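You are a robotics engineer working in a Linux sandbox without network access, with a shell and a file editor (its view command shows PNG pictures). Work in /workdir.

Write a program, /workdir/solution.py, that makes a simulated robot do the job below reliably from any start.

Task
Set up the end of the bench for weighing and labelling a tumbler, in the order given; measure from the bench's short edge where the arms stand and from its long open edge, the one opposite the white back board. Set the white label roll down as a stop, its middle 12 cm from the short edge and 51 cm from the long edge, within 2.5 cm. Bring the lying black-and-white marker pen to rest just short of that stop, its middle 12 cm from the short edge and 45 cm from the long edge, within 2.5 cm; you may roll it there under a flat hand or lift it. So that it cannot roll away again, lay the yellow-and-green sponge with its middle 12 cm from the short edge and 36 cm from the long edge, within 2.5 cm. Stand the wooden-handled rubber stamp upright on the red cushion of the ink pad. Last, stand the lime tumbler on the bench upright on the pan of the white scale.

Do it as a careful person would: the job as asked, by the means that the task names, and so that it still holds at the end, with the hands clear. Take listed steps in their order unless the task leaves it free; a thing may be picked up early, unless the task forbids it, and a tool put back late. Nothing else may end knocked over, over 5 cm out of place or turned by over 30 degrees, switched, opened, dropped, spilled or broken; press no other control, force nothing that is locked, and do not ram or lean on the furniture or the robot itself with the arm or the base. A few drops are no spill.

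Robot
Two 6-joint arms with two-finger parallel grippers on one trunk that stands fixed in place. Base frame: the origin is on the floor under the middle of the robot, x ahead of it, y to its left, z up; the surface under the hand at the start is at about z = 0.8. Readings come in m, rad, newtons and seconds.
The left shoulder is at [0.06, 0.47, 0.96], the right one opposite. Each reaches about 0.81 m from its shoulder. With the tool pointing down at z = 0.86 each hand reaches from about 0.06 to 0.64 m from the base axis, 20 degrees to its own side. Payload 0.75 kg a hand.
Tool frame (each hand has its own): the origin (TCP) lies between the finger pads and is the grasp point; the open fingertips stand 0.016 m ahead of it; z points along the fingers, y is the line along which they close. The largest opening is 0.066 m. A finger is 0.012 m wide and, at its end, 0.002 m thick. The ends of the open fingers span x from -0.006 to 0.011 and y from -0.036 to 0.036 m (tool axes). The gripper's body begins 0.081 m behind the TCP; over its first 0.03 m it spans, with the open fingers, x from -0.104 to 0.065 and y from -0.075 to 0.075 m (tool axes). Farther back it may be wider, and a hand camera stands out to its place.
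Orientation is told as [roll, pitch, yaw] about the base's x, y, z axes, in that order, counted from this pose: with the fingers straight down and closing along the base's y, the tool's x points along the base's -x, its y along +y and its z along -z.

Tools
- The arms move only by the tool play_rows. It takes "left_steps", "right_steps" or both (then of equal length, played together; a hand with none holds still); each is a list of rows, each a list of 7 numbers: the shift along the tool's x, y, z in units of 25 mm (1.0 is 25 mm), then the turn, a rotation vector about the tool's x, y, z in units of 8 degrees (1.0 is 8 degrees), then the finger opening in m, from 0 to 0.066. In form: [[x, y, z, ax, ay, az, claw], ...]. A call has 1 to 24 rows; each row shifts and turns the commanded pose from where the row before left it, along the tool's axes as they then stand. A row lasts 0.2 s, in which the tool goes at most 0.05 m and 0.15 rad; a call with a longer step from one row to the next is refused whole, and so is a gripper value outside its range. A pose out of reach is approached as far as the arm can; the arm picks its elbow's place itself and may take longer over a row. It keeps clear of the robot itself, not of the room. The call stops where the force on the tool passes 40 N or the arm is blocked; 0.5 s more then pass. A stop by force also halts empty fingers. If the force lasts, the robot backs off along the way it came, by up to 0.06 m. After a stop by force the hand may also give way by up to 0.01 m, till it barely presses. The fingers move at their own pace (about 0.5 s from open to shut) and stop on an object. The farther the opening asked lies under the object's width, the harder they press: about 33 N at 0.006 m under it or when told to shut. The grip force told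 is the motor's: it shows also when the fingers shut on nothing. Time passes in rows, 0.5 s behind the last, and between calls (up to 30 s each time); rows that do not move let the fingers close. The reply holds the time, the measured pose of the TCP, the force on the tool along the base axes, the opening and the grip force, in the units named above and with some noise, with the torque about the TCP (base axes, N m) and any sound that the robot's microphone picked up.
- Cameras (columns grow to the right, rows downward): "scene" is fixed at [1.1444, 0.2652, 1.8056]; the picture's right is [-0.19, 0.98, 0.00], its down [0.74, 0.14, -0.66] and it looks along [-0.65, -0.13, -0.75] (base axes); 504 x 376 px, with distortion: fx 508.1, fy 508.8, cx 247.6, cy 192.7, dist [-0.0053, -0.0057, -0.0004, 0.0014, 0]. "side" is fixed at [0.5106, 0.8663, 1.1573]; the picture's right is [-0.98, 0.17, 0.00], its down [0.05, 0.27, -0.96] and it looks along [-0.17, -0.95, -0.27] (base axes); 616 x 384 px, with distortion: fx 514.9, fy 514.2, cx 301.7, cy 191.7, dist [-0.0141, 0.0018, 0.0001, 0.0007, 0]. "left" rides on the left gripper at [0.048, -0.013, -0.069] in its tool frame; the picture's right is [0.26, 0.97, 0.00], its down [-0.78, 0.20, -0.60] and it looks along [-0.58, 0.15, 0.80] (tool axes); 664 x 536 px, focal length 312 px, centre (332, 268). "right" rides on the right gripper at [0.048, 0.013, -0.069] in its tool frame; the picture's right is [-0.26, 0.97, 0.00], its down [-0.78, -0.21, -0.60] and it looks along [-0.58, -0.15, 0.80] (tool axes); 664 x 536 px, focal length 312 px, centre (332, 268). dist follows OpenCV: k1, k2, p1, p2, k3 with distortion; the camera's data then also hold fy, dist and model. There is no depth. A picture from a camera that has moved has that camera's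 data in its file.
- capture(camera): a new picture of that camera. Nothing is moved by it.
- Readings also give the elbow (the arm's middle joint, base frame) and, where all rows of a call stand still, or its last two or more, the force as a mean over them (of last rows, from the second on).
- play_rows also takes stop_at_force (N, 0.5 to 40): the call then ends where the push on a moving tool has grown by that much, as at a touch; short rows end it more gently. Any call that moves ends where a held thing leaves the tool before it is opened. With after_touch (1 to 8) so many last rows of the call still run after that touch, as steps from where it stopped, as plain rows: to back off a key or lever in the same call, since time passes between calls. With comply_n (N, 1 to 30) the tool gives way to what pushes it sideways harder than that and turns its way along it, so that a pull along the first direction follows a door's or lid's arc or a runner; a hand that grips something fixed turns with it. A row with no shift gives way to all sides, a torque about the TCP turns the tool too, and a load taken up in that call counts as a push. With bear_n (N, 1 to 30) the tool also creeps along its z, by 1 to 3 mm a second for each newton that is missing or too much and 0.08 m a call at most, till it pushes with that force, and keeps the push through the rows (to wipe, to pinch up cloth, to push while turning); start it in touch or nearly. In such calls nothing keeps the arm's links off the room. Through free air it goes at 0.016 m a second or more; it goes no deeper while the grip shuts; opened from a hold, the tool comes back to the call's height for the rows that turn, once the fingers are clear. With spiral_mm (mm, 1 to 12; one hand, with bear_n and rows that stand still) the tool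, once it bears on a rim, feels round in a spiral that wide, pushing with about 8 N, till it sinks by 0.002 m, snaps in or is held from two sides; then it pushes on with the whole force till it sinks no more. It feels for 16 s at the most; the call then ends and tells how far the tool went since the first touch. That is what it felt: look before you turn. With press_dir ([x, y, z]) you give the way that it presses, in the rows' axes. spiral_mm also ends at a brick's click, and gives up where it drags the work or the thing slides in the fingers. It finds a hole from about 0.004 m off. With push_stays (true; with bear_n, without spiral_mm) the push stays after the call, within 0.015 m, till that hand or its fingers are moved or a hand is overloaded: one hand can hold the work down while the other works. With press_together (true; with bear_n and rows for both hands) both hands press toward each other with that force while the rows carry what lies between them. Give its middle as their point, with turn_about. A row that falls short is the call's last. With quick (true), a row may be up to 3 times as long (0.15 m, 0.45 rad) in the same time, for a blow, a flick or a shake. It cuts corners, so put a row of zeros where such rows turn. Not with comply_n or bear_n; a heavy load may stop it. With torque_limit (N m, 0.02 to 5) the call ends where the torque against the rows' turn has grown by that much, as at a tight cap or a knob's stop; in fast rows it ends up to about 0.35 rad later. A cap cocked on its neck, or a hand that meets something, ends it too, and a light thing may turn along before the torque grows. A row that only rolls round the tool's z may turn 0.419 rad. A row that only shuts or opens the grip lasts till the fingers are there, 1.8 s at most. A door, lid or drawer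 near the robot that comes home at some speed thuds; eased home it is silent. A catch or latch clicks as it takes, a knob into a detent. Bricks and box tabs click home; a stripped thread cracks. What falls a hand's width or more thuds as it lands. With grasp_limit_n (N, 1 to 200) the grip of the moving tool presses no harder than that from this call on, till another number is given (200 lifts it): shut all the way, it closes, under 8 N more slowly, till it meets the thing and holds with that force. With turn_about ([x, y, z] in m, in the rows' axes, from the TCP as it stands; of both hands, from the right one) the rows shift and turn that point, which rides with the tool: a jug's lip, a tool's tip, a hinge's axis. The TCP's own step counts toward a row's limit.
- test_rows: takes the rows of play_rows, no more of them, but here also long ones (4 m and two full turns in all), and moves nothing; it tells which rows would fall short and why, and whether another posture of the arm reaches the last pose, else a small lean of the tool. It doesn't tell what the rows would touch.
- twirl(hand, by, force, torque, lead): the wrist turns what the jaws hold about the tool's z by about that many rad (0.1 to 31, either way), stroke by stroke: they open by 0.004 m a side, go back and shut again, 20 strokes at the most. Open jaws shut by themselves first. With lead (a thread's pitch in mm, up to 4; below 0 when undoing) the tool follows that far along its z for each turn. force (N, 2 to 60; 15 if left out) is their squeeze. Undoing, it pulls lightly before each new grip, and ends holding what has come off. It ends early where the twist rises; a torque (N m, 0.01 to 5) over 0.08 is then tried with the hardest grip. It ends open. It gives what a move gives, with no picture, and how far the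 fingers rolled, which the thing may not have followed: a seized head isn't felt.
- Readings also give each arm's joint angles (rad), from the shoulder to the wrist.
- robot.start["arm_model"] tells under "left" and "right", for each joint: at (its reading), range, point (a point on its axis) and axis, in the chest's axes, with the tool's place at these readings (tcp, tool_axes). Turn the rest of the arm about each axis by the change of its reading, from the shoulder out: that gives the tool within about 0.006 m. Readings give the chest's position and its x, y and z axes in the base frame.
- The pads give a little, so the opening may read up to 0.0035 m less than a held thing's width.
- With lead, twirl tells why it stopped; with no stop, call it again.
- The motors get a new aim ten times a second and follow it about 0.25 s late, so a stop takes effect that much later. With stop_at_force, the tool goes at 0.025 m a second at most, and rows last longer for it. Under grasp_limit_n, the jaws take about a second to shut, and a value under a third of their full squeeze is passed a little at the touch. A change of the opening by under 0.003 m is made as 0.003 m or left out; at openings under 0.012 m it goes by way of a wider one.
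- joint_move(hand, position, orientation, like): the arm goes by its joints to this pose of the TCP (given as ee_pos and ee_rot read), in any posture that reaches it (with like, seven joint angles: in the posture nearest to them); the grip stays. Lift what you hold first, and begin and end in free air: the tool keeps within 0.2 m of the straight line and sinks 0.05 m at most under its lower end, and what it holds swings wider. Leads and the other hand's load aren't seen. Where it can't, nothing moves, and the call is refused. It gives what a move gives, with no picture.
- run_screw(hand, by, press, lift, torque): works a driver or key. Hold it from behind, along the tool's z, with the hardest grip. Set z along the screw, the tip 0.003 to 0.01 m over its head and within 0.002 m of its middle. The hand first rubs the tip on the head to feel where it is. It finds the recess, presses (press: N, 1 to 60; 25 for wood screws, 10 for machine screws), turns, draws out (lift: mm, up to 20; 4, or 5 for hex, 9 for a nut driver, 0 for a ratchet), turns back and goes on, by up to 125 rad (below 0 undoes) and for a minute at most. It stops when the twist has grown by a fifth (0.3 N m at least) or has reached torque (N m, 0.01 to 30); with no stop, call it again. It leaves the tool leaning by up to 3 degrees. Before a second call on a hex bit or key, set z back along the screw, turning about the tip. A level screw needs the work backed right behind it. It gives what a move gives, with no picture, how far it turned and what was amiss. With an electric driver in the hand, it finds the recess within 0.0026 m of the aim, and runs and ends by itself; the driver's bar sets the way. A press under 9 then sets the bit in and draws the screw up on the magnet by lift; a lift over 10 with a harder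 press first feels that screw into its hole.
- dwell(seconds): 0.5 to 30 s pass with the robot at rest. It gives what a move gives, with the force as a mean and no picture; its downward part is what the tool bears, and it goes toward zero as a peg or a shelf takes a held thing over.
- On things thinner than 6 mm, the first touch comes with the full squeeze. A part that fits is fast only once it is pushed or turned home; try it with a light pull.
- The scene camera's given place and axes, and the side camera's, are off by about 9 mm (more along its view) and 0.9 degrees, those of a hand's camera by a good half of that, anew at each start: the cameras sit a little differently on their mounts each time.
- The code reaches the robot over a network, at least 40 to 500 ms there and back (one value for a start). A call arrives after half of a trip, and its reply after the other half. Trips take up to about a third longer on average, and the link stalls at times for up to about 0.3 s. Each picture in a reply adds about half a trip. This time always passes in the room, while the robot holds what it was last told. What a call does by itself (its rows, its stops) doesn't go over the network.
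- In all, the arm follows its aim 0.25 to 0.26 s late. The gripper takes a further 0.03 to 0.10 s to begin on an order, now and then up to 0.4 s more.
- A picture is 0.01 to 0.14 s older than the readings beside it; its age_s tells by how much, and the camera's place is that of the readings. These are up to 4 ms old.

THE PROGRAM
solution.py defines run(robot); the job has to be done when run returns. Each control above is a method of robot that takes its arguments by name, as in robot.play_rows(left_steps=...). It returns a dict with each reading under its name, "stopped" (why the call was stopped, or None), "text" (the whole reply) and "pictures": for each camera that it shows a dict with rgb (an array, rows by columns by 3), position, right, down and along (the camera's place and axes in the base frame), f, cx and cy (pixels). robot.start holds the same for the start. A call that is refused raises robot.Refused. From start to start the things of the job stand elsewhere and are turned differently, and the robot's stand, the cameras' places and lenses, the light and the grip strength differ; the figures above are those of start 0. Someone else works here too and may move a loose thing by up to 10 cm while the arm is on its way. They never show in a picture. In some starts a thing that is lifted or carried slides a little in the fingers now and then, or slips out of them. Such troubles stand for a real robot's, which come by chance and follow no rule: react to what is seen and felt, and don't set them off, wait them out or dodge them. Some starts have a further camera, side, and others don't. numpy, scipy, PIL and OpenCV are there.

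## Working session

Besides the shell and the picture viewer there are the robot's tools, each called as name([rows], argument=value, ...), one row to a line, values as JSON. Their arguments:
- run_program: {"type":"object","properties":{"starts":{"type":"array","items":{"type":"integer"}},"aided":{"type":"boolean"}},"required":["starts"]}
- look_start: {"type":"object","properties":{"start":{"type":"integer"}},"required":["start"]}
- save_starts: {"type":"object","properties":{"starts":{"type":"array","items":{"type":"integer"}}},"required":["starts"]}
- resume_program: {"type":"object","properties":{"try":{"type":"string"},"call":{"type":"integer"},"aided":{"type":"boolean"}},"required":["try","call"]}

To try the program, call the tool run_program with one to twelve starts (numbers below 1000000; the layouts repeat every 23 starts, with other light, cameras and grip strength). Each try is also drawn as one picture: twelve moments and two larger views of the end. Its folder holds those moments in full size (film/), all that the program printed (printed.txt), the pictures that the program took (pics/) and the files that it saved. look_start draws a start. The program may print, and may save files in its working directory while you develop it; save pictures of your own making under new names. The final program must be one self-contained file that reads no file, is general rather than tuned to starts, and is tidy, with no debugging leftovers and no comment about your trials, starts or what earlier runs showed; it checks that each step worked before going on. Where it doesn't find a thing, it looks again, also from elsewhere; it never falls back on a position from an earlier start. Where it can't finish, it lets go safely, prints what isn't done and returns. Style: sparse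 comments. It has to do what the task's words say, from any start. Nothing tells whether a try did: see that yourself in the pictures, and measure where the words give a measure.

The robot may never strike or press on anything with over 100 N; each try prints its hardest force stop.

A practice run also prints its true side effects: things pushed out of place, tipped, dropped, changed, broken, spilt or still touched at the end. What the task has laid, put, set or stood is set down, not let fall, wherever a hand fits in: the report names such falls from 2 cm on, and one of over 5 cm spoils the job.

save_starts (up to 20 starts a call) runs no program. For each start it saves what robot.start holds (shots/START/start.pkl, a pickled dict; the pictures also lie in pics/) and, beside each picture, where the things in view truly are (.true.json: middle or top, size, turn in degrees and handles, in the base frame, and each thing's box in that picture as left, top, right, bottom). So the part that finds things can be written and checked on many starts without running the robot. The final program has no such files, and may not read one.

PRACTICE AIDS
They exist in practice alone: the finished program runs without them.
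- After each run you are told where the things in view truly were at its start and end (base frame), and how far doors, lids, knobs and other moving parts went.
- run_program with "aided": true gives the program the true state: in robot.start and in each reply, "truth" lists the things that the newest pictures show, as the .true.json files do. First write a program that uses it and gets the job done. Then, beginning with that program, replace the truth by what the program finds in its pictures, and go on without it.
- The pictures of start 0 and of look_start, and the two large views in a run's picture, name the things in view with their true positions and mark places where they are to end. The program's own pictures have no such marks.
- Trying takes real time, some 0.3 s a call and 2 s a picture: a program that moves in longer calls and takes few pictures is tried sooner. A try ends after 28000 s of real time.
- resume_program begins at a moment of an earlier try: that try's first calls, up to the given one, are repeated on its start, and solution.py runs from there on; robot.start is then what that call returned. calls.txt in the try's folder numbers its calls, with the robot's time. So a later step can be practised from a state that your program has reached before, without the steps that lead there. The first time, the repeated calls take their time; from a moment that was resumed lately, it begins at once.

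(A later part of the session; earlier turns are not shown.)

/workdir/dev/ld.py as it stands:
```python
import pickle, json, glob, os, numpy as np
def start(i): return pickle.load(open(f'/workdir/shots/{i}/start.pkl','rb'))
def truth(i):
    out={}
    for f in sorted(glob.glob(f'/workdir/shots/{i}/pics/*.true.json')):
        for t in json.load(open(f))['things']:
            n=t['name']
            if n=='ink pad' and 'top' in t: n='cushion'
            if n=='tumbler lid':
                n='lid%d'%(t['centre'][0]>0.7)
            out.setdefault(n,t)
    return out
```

```bash
cd /workdir/runs/004_start4; ls . pics film; cut -c1-420 printed.txt | head -75; head -5 calls.txt
```

```text
.:
calls.txt
film
film.png
pics
printed.txt
solution.py

film:
00_0s.png
01_5s.png
02_10s.png
03_10s.png
04_16s.png
05_21s.png
06_26s.png
07_31s.png
08_37s.png
09_37s.png
10_43s.png
11_44s.png

pics:
000_left.json
000_left.png
000_right.json
000_right.png
000_scene.json
000_scene.png
000_side.json
000_side.png
053_right.json
053_right.png
056_right.json
056_right.png
058_right.json
058_right.png
start 0.0 [0.3669, -0.3328, 1.0823] [-0.001, 0.011, 0.002] [-0.3, 0.1, -0.9] 0.066 None ['scene', 'right', 'left', 'side']
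clock: 0.8
left_ee_pos: [0.2897, -0.0112, 1.0195]
left_ee_rot: [0.012, 0.007, -0.002]
left_contact_force: [-3.5, 6.0, -3.4]
left_mean force: [-2.59, 5.64, -2.71]
left_torque: [-0.03, -0.06, 0.02]
left_opening: 0.066
left_gripper_force: 0.0
left_joint angles: [1.126, 0.738, 0.0, 0.571, 0.002, 1.847, 1.124]
left_elbow: [0.166, 0.2481, 1.142]
right_ee_pos: [0.367, -0.333, 1.0823]
right_ee_rot: [-0.003, 0.009, 0.002]
right_contact_force: [2.3, 0.6, 2.2]
right_mean force: [2.04, -0.1, 2.47]
right_torque: [-0.05, 0.34, 0.05]
right_opening: 0.066
right_gripper_force: 0.1
right_joint angles: [0.419, -0.068, 0.0, 1.578, 0.0, 1.642, 0.417]
right_elbow: [0.0949, -0.454, 1.263]
right joints allow a turn about the tool's z of: [2.618, -3.316]
chest position: [-0.0002, -0.0, 0.96]
chest axes: [[1.0, 0.0, 0.0], [0.0, 1.0, 0.0], [0.0, 0.0, 1.0]]
dict_keys(['stopped', 'text', 'clock', 'left_ee_pos', 'left_ee_rot', 'left_contact_force', 'left_mean force', 'left_torque', 'left_opening', 'left_gripper_force', 'left_joint angles', 'left_elbow', 'right_ee_pos', 'right_ee_rot', 'right_contact_force', 'right_mean force', 'right_torque', 'right_opening', 'right_gripper_force', 'right_joint angles', 'right_elbow', "right joints allow a turn about the tool's z of", 'ch
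zero 1.7 [0.3669, -0.333, 1.0822] [-0.003, 0.009, 0.002] [1.9, -0.3, 2.5] 0.066 None []
zero 2.5 [0.3669, -0.333, 1.0822] [-0.003, 0.009, 0.002] [2.9, -0.7, 2.5] 0.066 None []
zero 3.4 [0.3669, -0.3329, 1.0821] [-0.003, 0.009, 0.002] [3.0, -0.5, 2.9] 0.066 None []
up 4.3 [0.3658, -0.3335, 1.1004] [-0.003, 0.009, 0.002] [-9.9, -4.6, -9.3] 0.066 None []
up 5.1 [0.3651, -0.3337, 1.122] [0.0, 0.002, 0.002] [-12.1, -6.3, -11.0] 0.066 None []
up 6.0 [0.3649, -0.3339, 1.1418] [-0.002, 0.005, 0.002] [-12.0, -6.8, -11.9] 0.066 None []
dwell 7.7 [0.3652, -0.334, 1.1426] [0.0, 0.005, 0.002] [-11.9, -5.5, -11.3] 0.066 None []
y+2mm 8.5 [0.3656, -0.333, 1.1428] [-0.002, 0.007, 0.002] [-12.2, -5.6, -11.9] 0.066 None []
y+2mm 9.4 [0.3664, -0.3307, 1.1431] [0.0, 0.005, 0.002] [-12.5, -7.0, -12.7] 0.066 None []
y+2mm 10.2 [0.3658, -0.3285, 1.1428] [-0.001, 0.007, 0.002] [-11.8, -6.9, -11.2] 0.066 None []
y+2mm 11.2 [0.3657, -0.3268, 1.1428] [-0.001, 0.007, 0.002] [-12.2, -5.8, -11.6] 0.066 None []
y+2mm 12.1 [0.3659, -0.3247, 1.143] [-0.001, 0.007, 0.002] [-12.5, -6.5, -12.4] 0.066 None []
y+2mm 13.1 [0.3653, -0.322, 1.1433] [-0.002, 0.005, 0.002] [-11.8, -6.0, -10.6] 0.066 None []
y-2mm 14.0 [0.3656, -0.322, 1.1432] [-0.001, 0.007, 0.002] [-7.6, -2.0, -4.8] 0.066 None []
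y-2mm 14.8 [0.3665, -0.3237, 1.143] [-0.001, 0.007, 0.002] [-2.2, -0.3, -1.2] 0.066 None []
y-2mm 15.7 [0.3675, -0.3257, 1.1431] [-0.001, 0.007, 0.002] [3.3, 1.5, 4.3] 0.066 None []
y-2mm 16.6 [0.3681, -0.3274, 1.1428] [-0.001, 0.007, 0.002] [7.7, 4.8, 8.4] 0.066 None []
y-2mm 17.4 [0.3691, -0.3298, 1.1422] [-0.001, 0.009, 0.002] [8.4, 4.6, 8.1] 0.066 None []
y-2mm 18.3 [0.3691, -0.331, 1.1413] [-0.003, 0.012, 0.002] [9.2, 5.9, 9.8] 0.066 None []
x+2mm 19.1 [0.3696, -0.3315, 1.1415] [-0.003, 0.012, 0.002] [0.6, 0.4, -0.2] 0.066 None []
x+2mm 20.0 [0.3698, -0.3319, 1.1416] [-0.003, 0.012, 0.002] [-9.0, -3.0, -9.5] 0.066 None []
x+2mm 20.9 [0.3707, -0.3327, 1.1427] [-0.002, 0.007, 0.002] [-12.8, -4.1, -11.7] 0.066 None []
x+2mm 21.7 [0.3735, -0.3326, 1.1433] [0.0, 0.007, 0.002] [-13.5, -5.0, -11.8] 0.066 None []
x+2mm 22.6 [0.375, -0.3323, 1.1427] [0.0, 0.007, 0.002] [-14.0, -4.9, -12.5] 0.066 None []
x+2mm 23.5 [0.3767, -0.3323, 1.1431] [0.0, 0.007, 0.002] [-13.6, -4.6, -12.6] 0.066 None []
z-2mm 24.3 [0.3768, -0.3323, 1.1432] [0.0, 0.006, 0.002] [-8.5, -2.8, -4.1] 0.066 None []
z-2mm 25.2 [0.3779, -0.3318, 1.1431] [0.002, 0.002, 0.002] [1.5, 2.0, 5.7] 0.066 None []
z-2mm 26.1 [0.3786, -0.3319, 1.1409] [0.002, 0.002, 0.002] [3.5, 2.4, 9.4] 0.066 None []
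z-2mm 26.9 [0.3788, -0.3322, 1.1364] [0.0, 0.007, 0.002] [5.1, 2.1, 8.4] 0.066 None []
z-2mm 27.8 [0.3793, -0.3319, 1.1345] [0.0, 0.007, 0.002] [7.3, 2.7, 8.4] 0.066 None []
z-2mm 28.6 [0.3795, -0.3319, 1.133] [0.0, 0.007, 0.002] [6.4, 2.5, 8.4] 0.066 None []
z+2mm 29.6 [0.3799, -0.332, 1.1318] [-0.002, 0.008, 0.002] [-5.3, -1.1, -5.5] 0.066 None []
z+2mm 30.5 [0.3788, -0.3324, 1.1329] [-0.002, 0.012, 0.002] [-10.2, -4.1, -11.4] 0.066 None []
z+2mm 31.5 [0.3783, -0.3327, 1.1343] [-0.004, 0.014, 0.001] [-10.5, -4.2, -10.9] 0.066 None []
z+2mm 32.4 [0.378, -0.3329, 1.1371] [-0.002, 0.012, 0.002] [-12.1, -5.4, -11.8] 0.066 None []
z+2mm 33.2 [0.3779, -0.3329, 1.1394] [-0.002, 0.011, 0.002] [-11.4, -4.8, -11.9] 0.066 None []
z+2mm 34.1 [0.3777, -0.3332, 1.1423] [0.0, 0.007, 0.001] [-13.6, -3.8, -12.6] 0.066 None []
far 36.0 [0.5085, -0.3309, 1.1371] [-0.002, 0.016, 0.002] [10.3, 3.8, 6.3] 0.066 None []
zero 36.9 [0.5093, -0.3308, 1.1352] [-0.002, 0.019, 0.002] [12.9, 3.6, 8.4] 0.066 None []
zero 37.8 [0.5093, -0.3309, 1.1351] [-0.002, 0.019, 0.002] [11.5, 4.5, 7.7] 0.066 None []
back 40.1 [0.3109, -0.3317, 1.139] [-0.007, 0.016, 0.002] [11.1, 5.1, 9.6] 0.066 None []
zero 40.9 [0.3102, -0.3318, 1.1382] [-0.009, 0.018, 0.002] [12.8, 5.9, 10.5] 0.066 None []
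{'stopped': None, 'text': 'right hand would fall short: row 1 (row 1: joint 5 at its end (1 is at the shoulder); short by 0.298 m and 0.0 rad; no clear posture reaches the last pose from here)', 'right hand would fall short': 'row 1 (row 1: joint 5 at its end (1 is at the shoulder); short by 0.298 m and 0.0 rad; no clear posture reaches the last pose from here)', 'truth': [{'name': 'label roll', 'centre': [0.394, -0.
{'stopped': None, 'text': 'every row is in reach', 'every row is in reach': '', 'truth': [{'name': 'label roll', 'centre': [0.394, -0.419, 0.822], 'size': [0.058, 0.058, 0.044], 'yaw': 180.0, 'tilt': 0, 'foot_top_z': [0.8, 0.844]}, {'name': 'bench top', 'top': [0.95, -0.24, 0.8], 'size': [0.47, 1.38], 'yaw': -90.0}, {'name': 'marker pen', 'centre': [0.422, -0.076, 0.809], 'size': [0.135, 0.02, 0.018], 'yaw': 0.0, 'ti
taken dict_keys(['stopped', 'text', 'taken', 'truth', 'pictures']) dict_keys(['position', 'right', 'down', 'along', 'f', 'cx', 'cy', 'age_s', 'rgb'])
shut 42.5 [0.3099, -0.3317, 1.138] [-0.011, 0.017, 0.003] [12.1, 4.6, 9.7] 0.0301 None []
shut 43.8 [0.3094, -0.3311, 1.138] [-0.007, 0.019, 0.005] [6.5, 3.4, 2.6] 0.0 None []
['Refused', 'start']
1 0.8 s play_rows
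2 1.7 s play_rows
3 2.5 s play_rows
4 3.4 s play_rows
5 4.3 s play_rows
```

```bash
cd /workdir; cat > solution.py <<'E'
import numpy as np, pickle
from scipy.spatial.transform import Rotation as Rot
R0=np.diag([-1.,1,-1])
def rv(v): return Rot.from_rotvec(v).as_matrix()
def ori(yaw,tilt=0,head=None):
    head=yaw if head is None else head
    return rv(np.array([np.sin(head),-np.cos(head),0])*tilt)@rv([0,0,yaw])@R0
def run(robot):
    log=[robot.start]; last=[robot.start]
    def pose(h):
        r=last[0]; return np.array(r[h+'_ee_pos']),Rot.from_euler('xyz',r[h+'_ee_rot']).as_matrix()@R0
    def move(h,p1,R1,op=0.066):
        p,R=pose(h); w=Rot.from_matrix(R.T@R1).as_rotvec(); d=np.array(p1)-p
        n=int(max(1,np.ceil(np.linalg.norm(d)/0.03),np.ceil(np.linalg.norm(w)/0.13)))
        rows=[[*((R@rv(w*k/n)).T@d/n/0.025),*(w/n/np.radians(8)),op] for k in range(n)]
        for k in range(0,n,23):
            last[0]=robot.play_rows(**{h+'_steps':rows[k:k+23]+[[0]*6+[op]]})
        r=last[0]; print(h,np.round(p1,3),r[h+'_ee_pos'],r[h+'_ee_rot'],r['stopped'])
    def cap(c):
        r=dict(last[0]); q=robot.capture(camera=c); r['pictures']=q['pictures']; r['truth']=q.get('truth'); log.append(r)
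    T={t['name']+('T' if 'top' in t else ''):np.array(t.get('centre',t.get('top'))) for t in robot.start['truth']}
    d=np.radians
    for h in('left','right'):
        p,R=pose(h); move(h,[p[0],p[1],1.12],R)
    move('left',[0.3,0.4,1.12],ori(0))
    cap('scene')
    for p,y,t in [([.3,-.3,1.15],0,0),([.3,-.3,1.15],45,0),([.3,-.3,1.15],90,0),([.35,-.15,1.12],45,0),([.35,-.15,1.12],0,0),([.35,-.15,1.12],-45,0),([.35,-.15,1.12],-90,0),([.4,-.3,1.1],0,-15),([.4,-.3,1.1],0,15),([.5,-.25,1.1],30,20),([.5,-.1,1.1],30,30),([.3,-.3,1.15],0,0),([.25,-.3,1.05],0,0),([.25,-.3,1.2],0,0),([.3,-.3,1.15],0,0)]:
        move('right',p,ori(d(y),d(t))); cap('right')
    for n,zs in [('label roll',[.96,.88]),('rubber stamp',[.96,.91])]:
        c=T[n]
        move('right',[c[0],c[1],1.08],ori(0))
        for z in zs:
            move('right',[c[0],c[1]+0.01,z],ori(0)); cap('right')
        cap('side'); cap('scene')
        move('right',[c[0],c[1],1.08],ori(0))
    move('right',[.3,-.45,1.12],ori(0))
    for op in (0.066,0.045,0.025,0.0):
        move('right',[.3,-.45,1.12],ori(0),op); cap('right')
    for p,y,t in [([.3,.3,1.15],0,0),([.3,.3,1.15],-45,0),([.3,.3,1.15],-90,0),([.35,.15,1.12],-45,0),([.35,.15,1.12],0,0),([.35,.15,1.12],45,0),([.4,.15,1.1],-30,-10),([.5,.1,1.1],-30,30),([.3,.3,1.15],0,0)]:
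        move('left',p,ori(d(y),d(t))); cap('left')
    for n,zs in [('sponge',[.96,.87]),('marker pen',[.94,.86])]:
        c=T[n]
        move('left',[c[0],c[1],1.06],ori(0,d(20),d(-45)))
        for z in zs:
            move('left',[c[0],c[1],z],ori(0,d(20),d(-45)) if n!='sponge' else ori(0)); cap('left')
        cap('side')
        move('left',[c[0],c[1],1.06],ori(0,d(20),d(-45)))
    for op in (0.066,0.045,0.025,0.0):
        move('left',[.33,.15,1.1],ori(0),op); cap('left')
    pickle.dump(log,open('log.pkl','wb'))
E
```

```text
(no output)
```

run_program(starts=[3], aided=true)

```text
start 3: the program ran to its end; ended at 143 s after 99 calls; force stops 0; side effects: none; picture: runs/005_start3/film.png
truly, at the start (base frame, m): label roll middle [0.395, -0.317, 0.822], turned 14.0 degrees; marker pen middle [0.431, 0.001, 0.809], turned 0.0 degrees; sponge middle [0.427, 0.164, 0.816]; rubber stamp middle [0.472, -0.252, 0.839], turned 116.0 degrees; ink pad top [0.655, -0.299, 0.814], turned -57.0 degrees; lime travel tumbler middle [0.491, -0.109, 0.897], turned 90.0 degrees; kitchen scale pan top [0.652, -0.048, 0.818], turned -180.0 degrees; tumbler lid middle [0.491, -0.109, 0.985], turned 90.0 degrees; kitchen scale tare button middle [0.597, 0.056, 0.819], slid to -0.0 (shut 0.0, open 0.002); ink pad middle [0.685, -0.279, 0.808], turned -57.0 degrees; kitchen scale middle [0.652, -0.03, 0.809], turned -180.0 degrees; tumbler lid middle [0.827, -0.3, 0.985], turned 180.0 degrees
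truly, at the end (base frame, m): label roll middle [0.395, -0.317, 0.822], turned 14.0 degrees; marker pen middle [0.431, 0.001, 0.809], turned 0.0 degrees; sponge middle [0.427, 0.164, 0.816]; rubber stamp middle [0.472, -0.252, 0.839], turned 116.0 degrees; ink pad top [0.655, -0.299, 0.814], turned -57.0 degrees; lime travel tumbler middle [0.491, -0.109, 0.897], turned 90.0 degrees; kitchen scale pan top [0.652, -0.048, 0.818], turned -180.0 degrees; tumbler lid middle [0.491, -0.109, 0.985], turned 90.0 degrees; kitchen scale tare button middle [0.597, 0.056, 0.819], slid to -0.0 (shut 0.0, open 0.002)
truly, parts that move: kitchen scale tare button slides from 0 (shut) to 2 (open) mm: -0 at the start, -0 to -0 on the way, -0 at the end; right counter flask box lid turns from 0 (shut) to 170 (open) degrees: -0 at the start, -0 to -0 on the way, -0 at the end
right [ 0.395 -0.307  0.88 ] [0.3949, -0.3066, 0.8784] [0.007, -0.002, -0.002] None
right [ 0.395 -0.317  1.08 ] [0.3955, -0.3127, 1.0592] [-0.014, 0.037, -0.002] None
right [ 0.472 -0.252  1.08 ] [0.4702, -0.2544, 1.095] [0.007, -0.024, -0.004] None
right [ 0.472 -0.242  0.96 ] [0.4734, -0.2411, 0.9673] [0.0, -0.009, 0.002] None
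right [ 0.472 -0.242  0.91 ] [0.4704, -0.2405, 0.91] [0.002, -0.002, 0.0] None
right [ 0.472 -0.252  1.08 ] [0.4734, -0.2544, 1.0668] [-0.011, 0.024, 0.002] None
right [ 0.3  -0.45  1.12] [0.3025, -0.4479, 1.1237] [0.009, -0.007, -0.002] None
right [ 0.3  -0.45  1.12] [0.2987, -0.4503, 1.1196] [0.005, 0.005, -0.001] None
right [ 0.3  -0.45  1.12] [0.2994, -0.4511, 1.1188] [0.002, 0.0, -0.002] None
right [ 0.3  -0.45  1.12] [0.2993, -0.4507, 1.1188] [-0.005, 0.0, 0.0] None
right [ 0.3  -0.45  1.12] [0.2993, -0.4506, 1.1191] [0.003, -0.002, 0.003] None
left [0.3  0.3  1.15] [0.2987, 0.3016, 1.1504] [-0.004, -0.009, 0.0] None
left [0.3  0.3  1.15] [0.2982, 0.3007, 1.1495] [0.003, 0.002, -0.779] None
left [0.3  0.3  1.15] [0.2999, 0.2994, 1.1487] [-0.002, 0.002, -1.575] None
left [0.35 0.15 1.12] [0.3506, 0.1507, 1.1179] [0.0, 0.005, -0.792] None
left [0.35 0.15 1.12] [0.3508, 0.1498, 1.1208] [0.0, -0.002, -0.003] None
left [0.35 0.15 1.12] [0.3505, 0.1493, 1.1209] [0.0, 0.0, 0.785] None
left [0.4  0.15 1.1 ] [0.3966, 0.1501, 1.0992] [-0.004, 0.169, -0.518] None
left [0.5 0.1 1.1] [0.5052, 0.0944, 1.0806] [0.007, -0.478, -0.538] None
left [0.3  0.3  1.15] [0.2976, 0.3018, 1.1535] [-0.023, -0.029, 0.002] None
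left [0.427 0.164 1.06 ] [0.4245, 0.1702, 1.0661] [-0.248, -0.244, 0.04] None
left [0.427 0.164 0.96 ] [0.4245, 0.1608, 0.9585] [-0.004, -0.002, -0.007] None
left [0.427 0.164 0.87 ] [0.429, 0.1603, 0.8748] [-0.005, -0.003, -0.002] None
left [0.427 0.164 1.06 ] [0.4283, 0.1676, 1.038] [-0.221, -0.213, 0.028] None
left [4.31e-01 1.00e-03 1.06e+00] [0.4323, 0.0044, 1.085] [-0.283, -0.274, 0.04] None
left [0.431 0.001 0.94 ] [0.4298, 0.0014, 0.9356] [-0.239, -0.243, 0.023] None
left [0.431 0.001 0.86 ] [0.4305, -0.0007, 0.8692] [-0.262, -0.251, 0.031] None
left [4.31e-01 1.00e-03 1.06e+00] [0.4301, 0.0028, 1.0524] [-0.246, -0.241, 0.045] None
left [0.33 0.15 1.1 ] [0.3355, 0.1448, 1.0873] [0.014, 0.01, -0.005] None
left [0.33 0.15 1.1 ] [0.3304, 0.1507, 1.0996] [-0.002, 0.004, -0.005] None
left [0.33 0.15 1.1 ] [0.3298, 0.1512, 1.0997] [0.0, 0.004, 0.004] None
left [0.33 0.15 1.1 ] [0.3292, 0.1514, 1.1002] [0.002, 0.005, 0.002] None
```

```bash
cd /workdir; cat > dev/mont.py <<'E'
import cv2, numpy as np
def montage(ims,path,cols=3,size=None,labels=None):
    out=[]
    for k,im in enumerate(ims):
        im=np.ascontiguousarray(im[:,:,::-1])
        s=size or ims[0].shape[1::-1]
        if im.shape[1::-1]!=tuple(s): im=cv2.resize(im,s,interpolation=cv2.INTER_AREA if im.shape[1]>s[0] else cv2.INTER_CUBIC)
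        if labels is not None: cv2.putText(im,str(labels[k]),(5,20),0,0.6,(0,0,255),2)
        out.append(im)
    while len(out)%cols: out.append(np.zeros_like(out[0]))
    cv2.imwrite(path,np.vstack([np.hstack(out[j:j+cols]) for j in range(0,len(out),cols)]))
E
python3 -c "
import sys; sys.path.insert(0,'dev')
from mont import *; import pickle
L=pickle.load(open('runs/005_start3/log.pkl','rb'))
print([(k,list(r['pictures'])) for k,r in enumerate(L)])
g=lambda k:list(L[k]['pictures'].values())[0]['rgb']
ks=[18,22,39,42,4,31]
montage([g(k) for k in ks],'dev/a.png',3,labels=ks)
"
```

```text
[(0, ['scene', 'right', 'left', 'side']), (1, ['scene']), (2, ['right']), (3, ['right']), (4, ['right']), (5, ['right']), (6, ['right']), (7, ['right']), (8, ['right']), (9, ['right']), (10, ['right']), (11, ['right']), (12, ['right']), (13, ['right']), (14, ['right']), (15, ['right']), (16, ['right']), (17, ['right']), (18, ['right']), (19, ['side']), (20, ['scene']), (21, ['right']), (22, ['right']), (23, ['side']), (24, ['scene']), (25, ['right']), (26, ['right']), (27, ['right']), (28, ['right']), (29, ['left']), (30, ['left']), (31, ['left']), (32, ['left']), (33, ['left']), (34, ['left']), (35, ['left']), (36, ['left']), (37, ['left']), (38, ['left']), (39, ['left']), (40, ['side']), (41, ['left']), (42, ['left']), (43, ['side']), (44, ['left']), (45, ['left']), (46, ['left']), (47, ['left'])]
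```

View /workdir/dev/a.png

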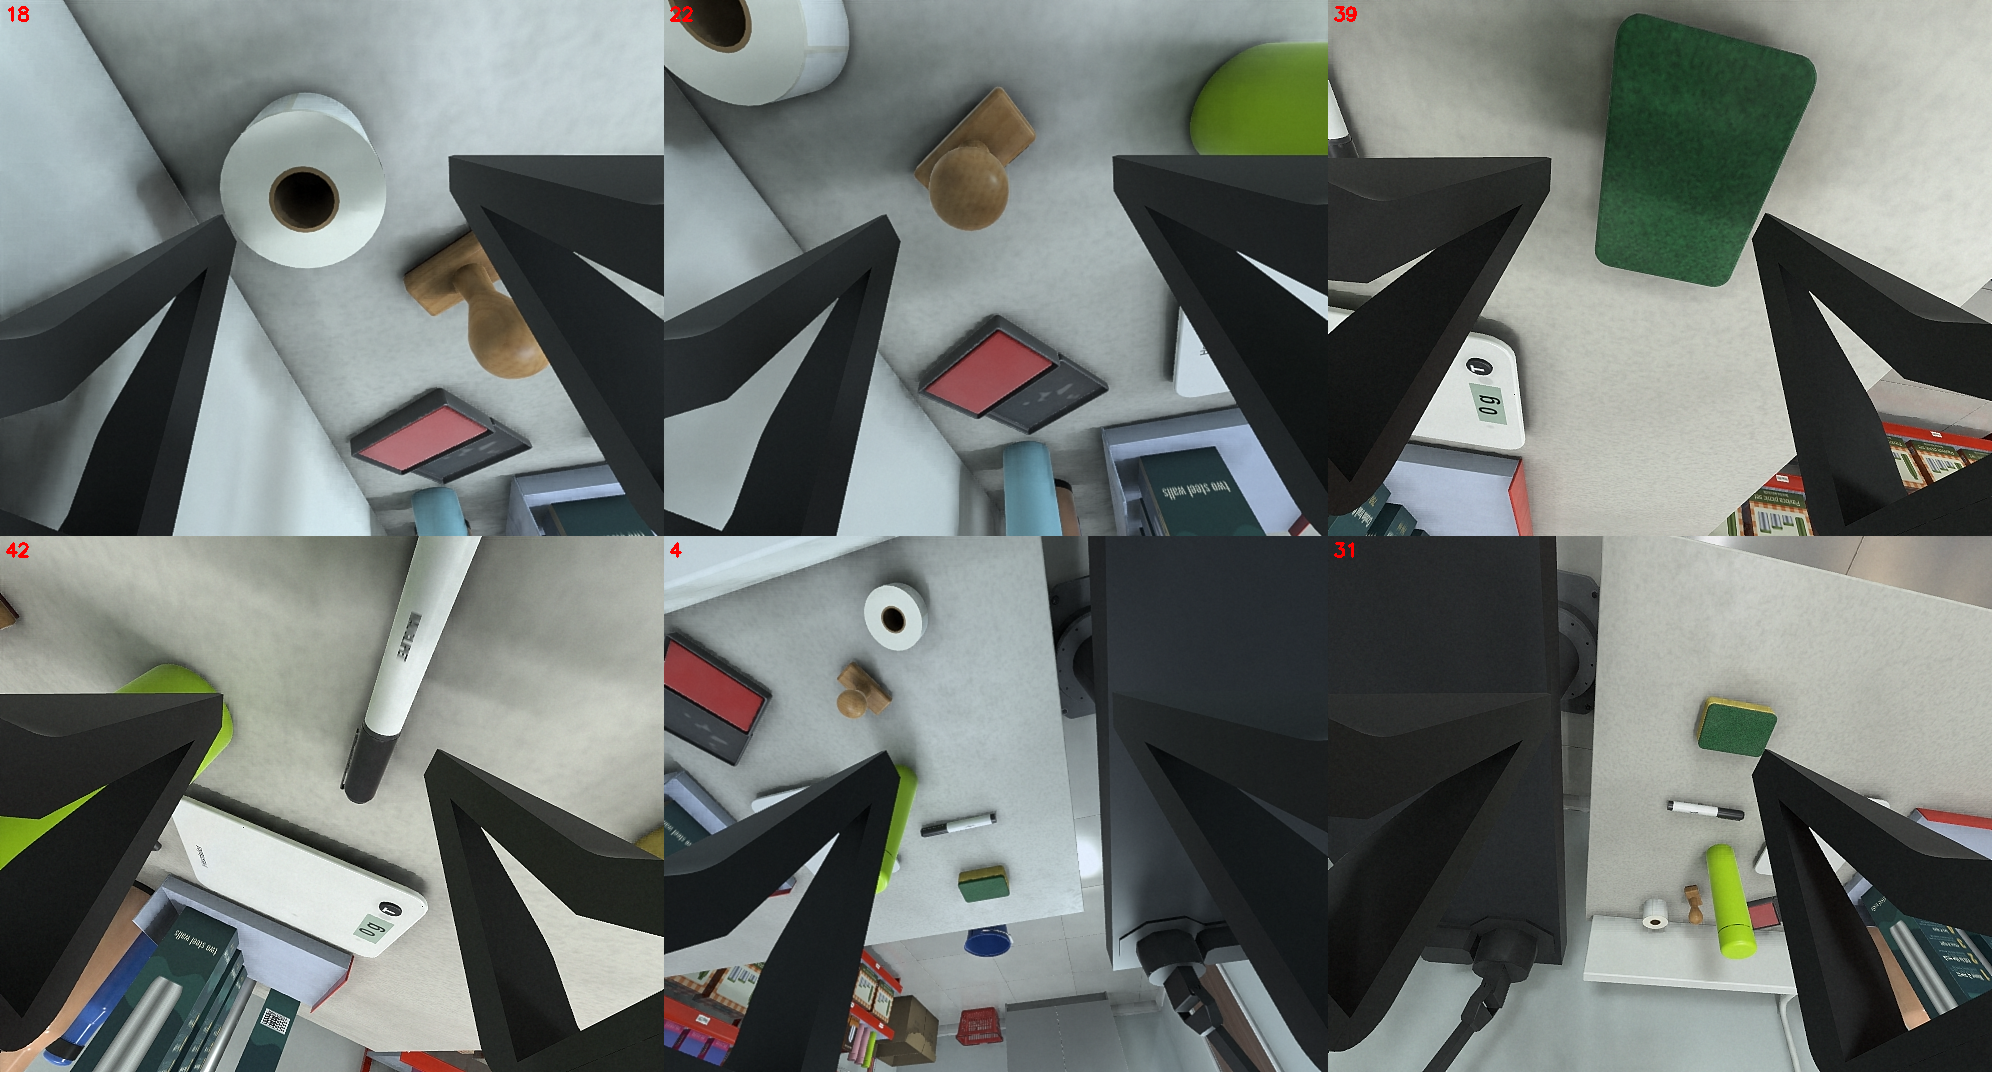

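```bash
cd /workdir; python3 -c "
import sys; sys.path.insert(0,'dev')
from mont import *; from ld import *
ims=[];lab=[]
for name,ss in [('rubber stamp',[2,6,15,23]),('sponge',[3,23]),('marker pen',[3,23]),('kitchen scale',[23,6]),('label roll',[6]),('lime travel tumbler',[23])]:
  for i in ss:
    T=[t for t in json.load(open(f'shots/{i}/pics/000_side.true.json'))['things'] if t['name']==name and 'box' in t]
    if not T: continue
    b=T[0]['box']; c=np.array([b[0]+b[2],b[1]+b[3]])/2; r=max(b[2]-b[0],b[3]-b[1])*0.65
    im=start(i)['pictures']['side']['rgb']; s=190/r
    ims.append(cv2.warpAffine(im,np.array([[s,0,190-s*c[0]],[0,s,190-s*c[1]]]),(380,380),flags=cv2.INTER_CUBIC)); lab.append(i)
montage(ims,'dev/a.png',4,labels=lab)
"
```

```text
(no output)
```

View /workdir/dev/a.png

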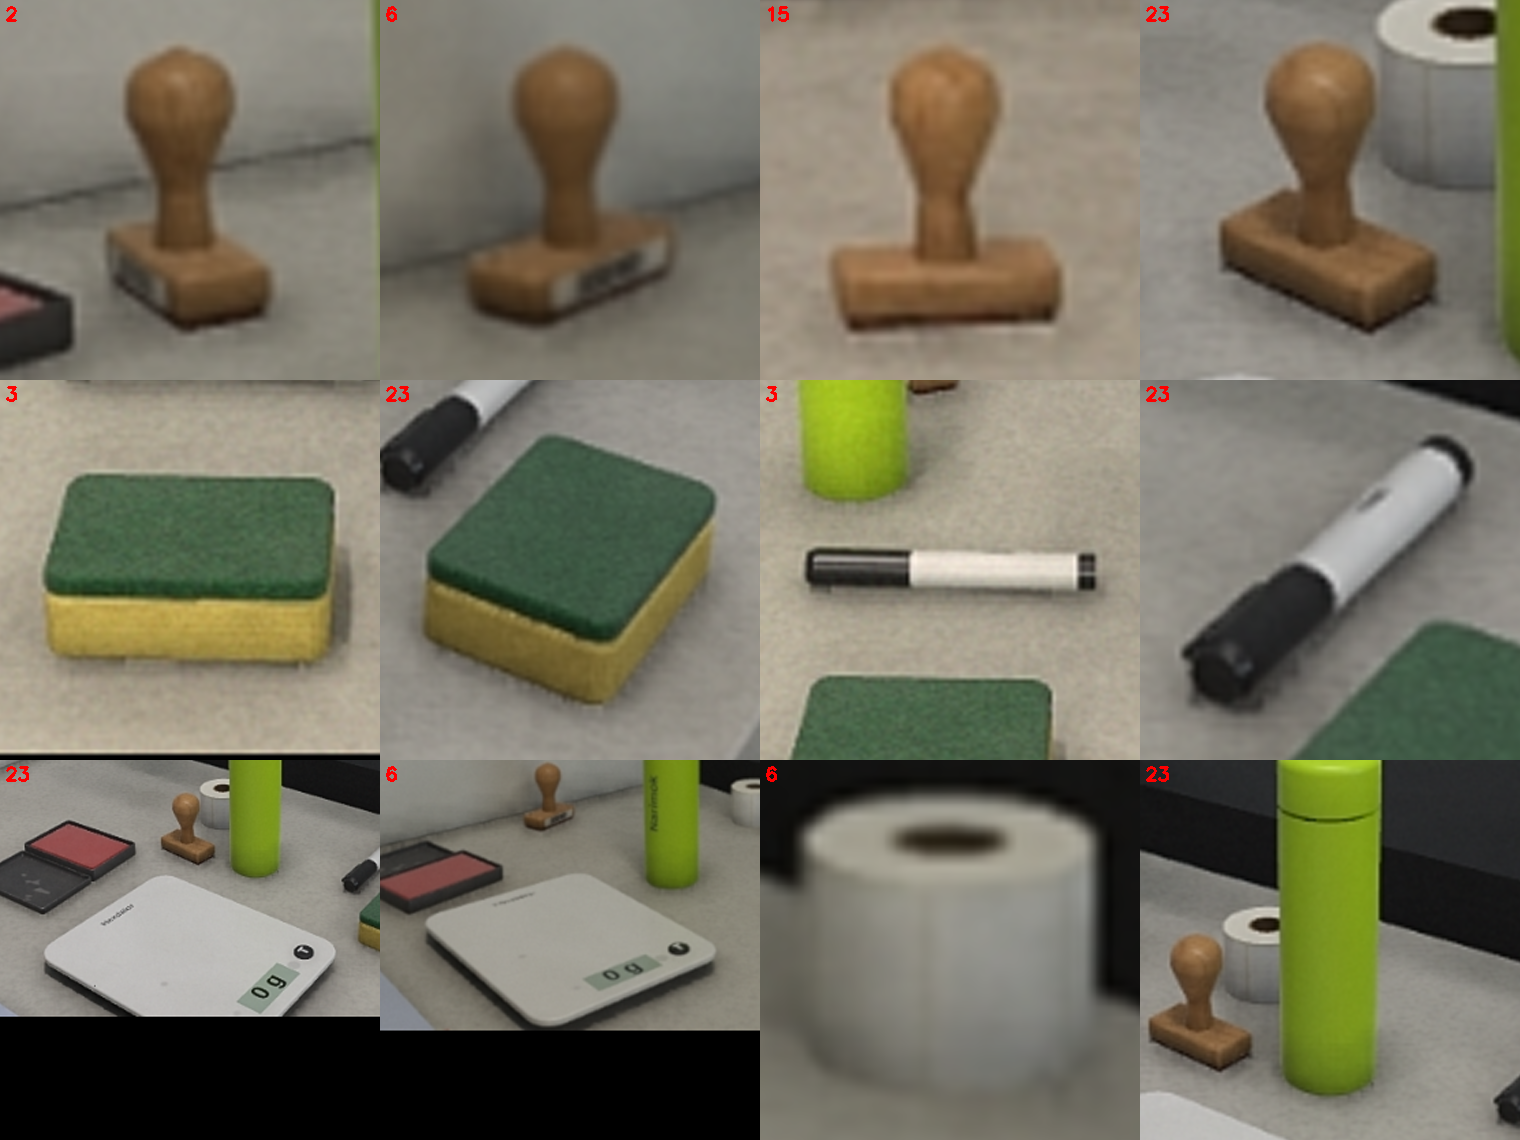

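```bash
cd /workdir; cat > dev/col.py <<'E'
import sys; sys.path.insert(0,'/workdir/dev')
from ld import *
import cv2
def wb(rgb):
    im=rgb.astype(np.float32)+2
    s=im[::3,::3].reshape(-1,3); L=s.mean(1); sat=(s.max(1)-s.min(1))/s.max(1)
    ok=(sat<0.3)&(L>0.45*np.percentile(L,90))
    g=np.median(s[ok]/L[ok,None],0)*np.median(L[ok])
    return im/g,g
acc={}
for i in range(40):
    s=start(i)
    for cam,p in s['pictures'].items():
        im,g=wb(p['rgb']); hsv=cv2.cvtColor(cv2.GaussianBlur(im,(0,0),0.8),cv2.COLOR_RGB2HSV)
        acc.setdefault('g'+cam,[]).append([g[0]/g[1],g[2]/g[1],g[1]])
        for t in json.load(open(f'/workdir/shots/{i}/pics/000_{cam}.true.json'))['things']:
            if 'box' not in t: continue
            b=t['box']; c=hsv[max(b[1],0):b[3],max(b[0],0):b[2]].reshape(-1,3).copy()
            c[c[:,0]>300,0]-=360
            for n,k,lo,hi in [('sponge','green',95,190),('sponge','yellow',35,62),('rubber stamp','wood',12,45),('ink pad','red',-30,15),('lime travel tumbler','lime',62,100)]:
                if t['name']==n:
                    m=(c[:,1]>0.3)&(c[:,0]>lo)&(c[:,0]<hi)&(c[:,2]>0.15)
                    if m.sum()>100: acc.setdefault(k,[]).append(np.median(c[m],0))
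for k,v in acc.items():
    print(k,len(v),np.round(np.percentile(v,[0,5,50,95,100],axis=0).T,2).tolist())
E
python3 dev/col.py
```

```text
gscene 40 [[0.93, 0.94, 1.0, 1.05, 1.06], [0.9, 0.91, 0.95, 1.01, 1.03], [112.21, 133.27, 154.83, 179.21, 201.14]]
green 111 [[120.38, 128.28, 136.84, 139.88, 141.87], [0.31, 0.31, 0.38, 0.42, 0.43], [0.31, 0.41, 0.54, 0.62, 0.65]]
yellow 130 [[43.75, 44.64, 48.37, 50.8, 54.39], [0.38, 0.43, 0.51, 0.56, 0.57], [0.49, 0.54, 0.78, 0.99, 1.15]]
wood 131 [[26.97, 28.22, 29.55, 30.88, 31.51], [0.37, 0.44, 0.47, 0.49, 0.51], [0.47, 0.57, 0.77, 0.9, 0.98]]
lime 142 [[70.57, 71.68, 74.7, 78.32, 80.2], [0.39, 0.54, 0.75, 0.81, 0.82], [0.41, 0.66, 0.99, 1.16, 1.27]]
red 86 [[-3.21, -2.64, -0.34, 0.55, 0.99], [0.33, 0.35, 0.55, 0.66, 0.69], [0.63, 0.8, 0.95, 1.04, 1.09]]
gright 40 [[0.92, 0.95, 1.01, 1.05, 1.08], [0.88, 0.9, 0.96, 1.0, 1.01], [128.02, 136.9, 156.29, 184.31, 187.93]]
gleft 40 [[0.93, 0.97, 1.02, 1.08, 1.1], [0.87, 0.9, 0.94, 0.98, 1.01], [124.76, 138.17, 163.69, 196.79, 220.72]]
gside 40 [[0.92, 0.94, 0.98, 1.04, 1.06], [0.91, 0.91, 0.96, 1.01, 1.04], [127.05, 137.43, 156.23, 193.6, 195.76]]
```

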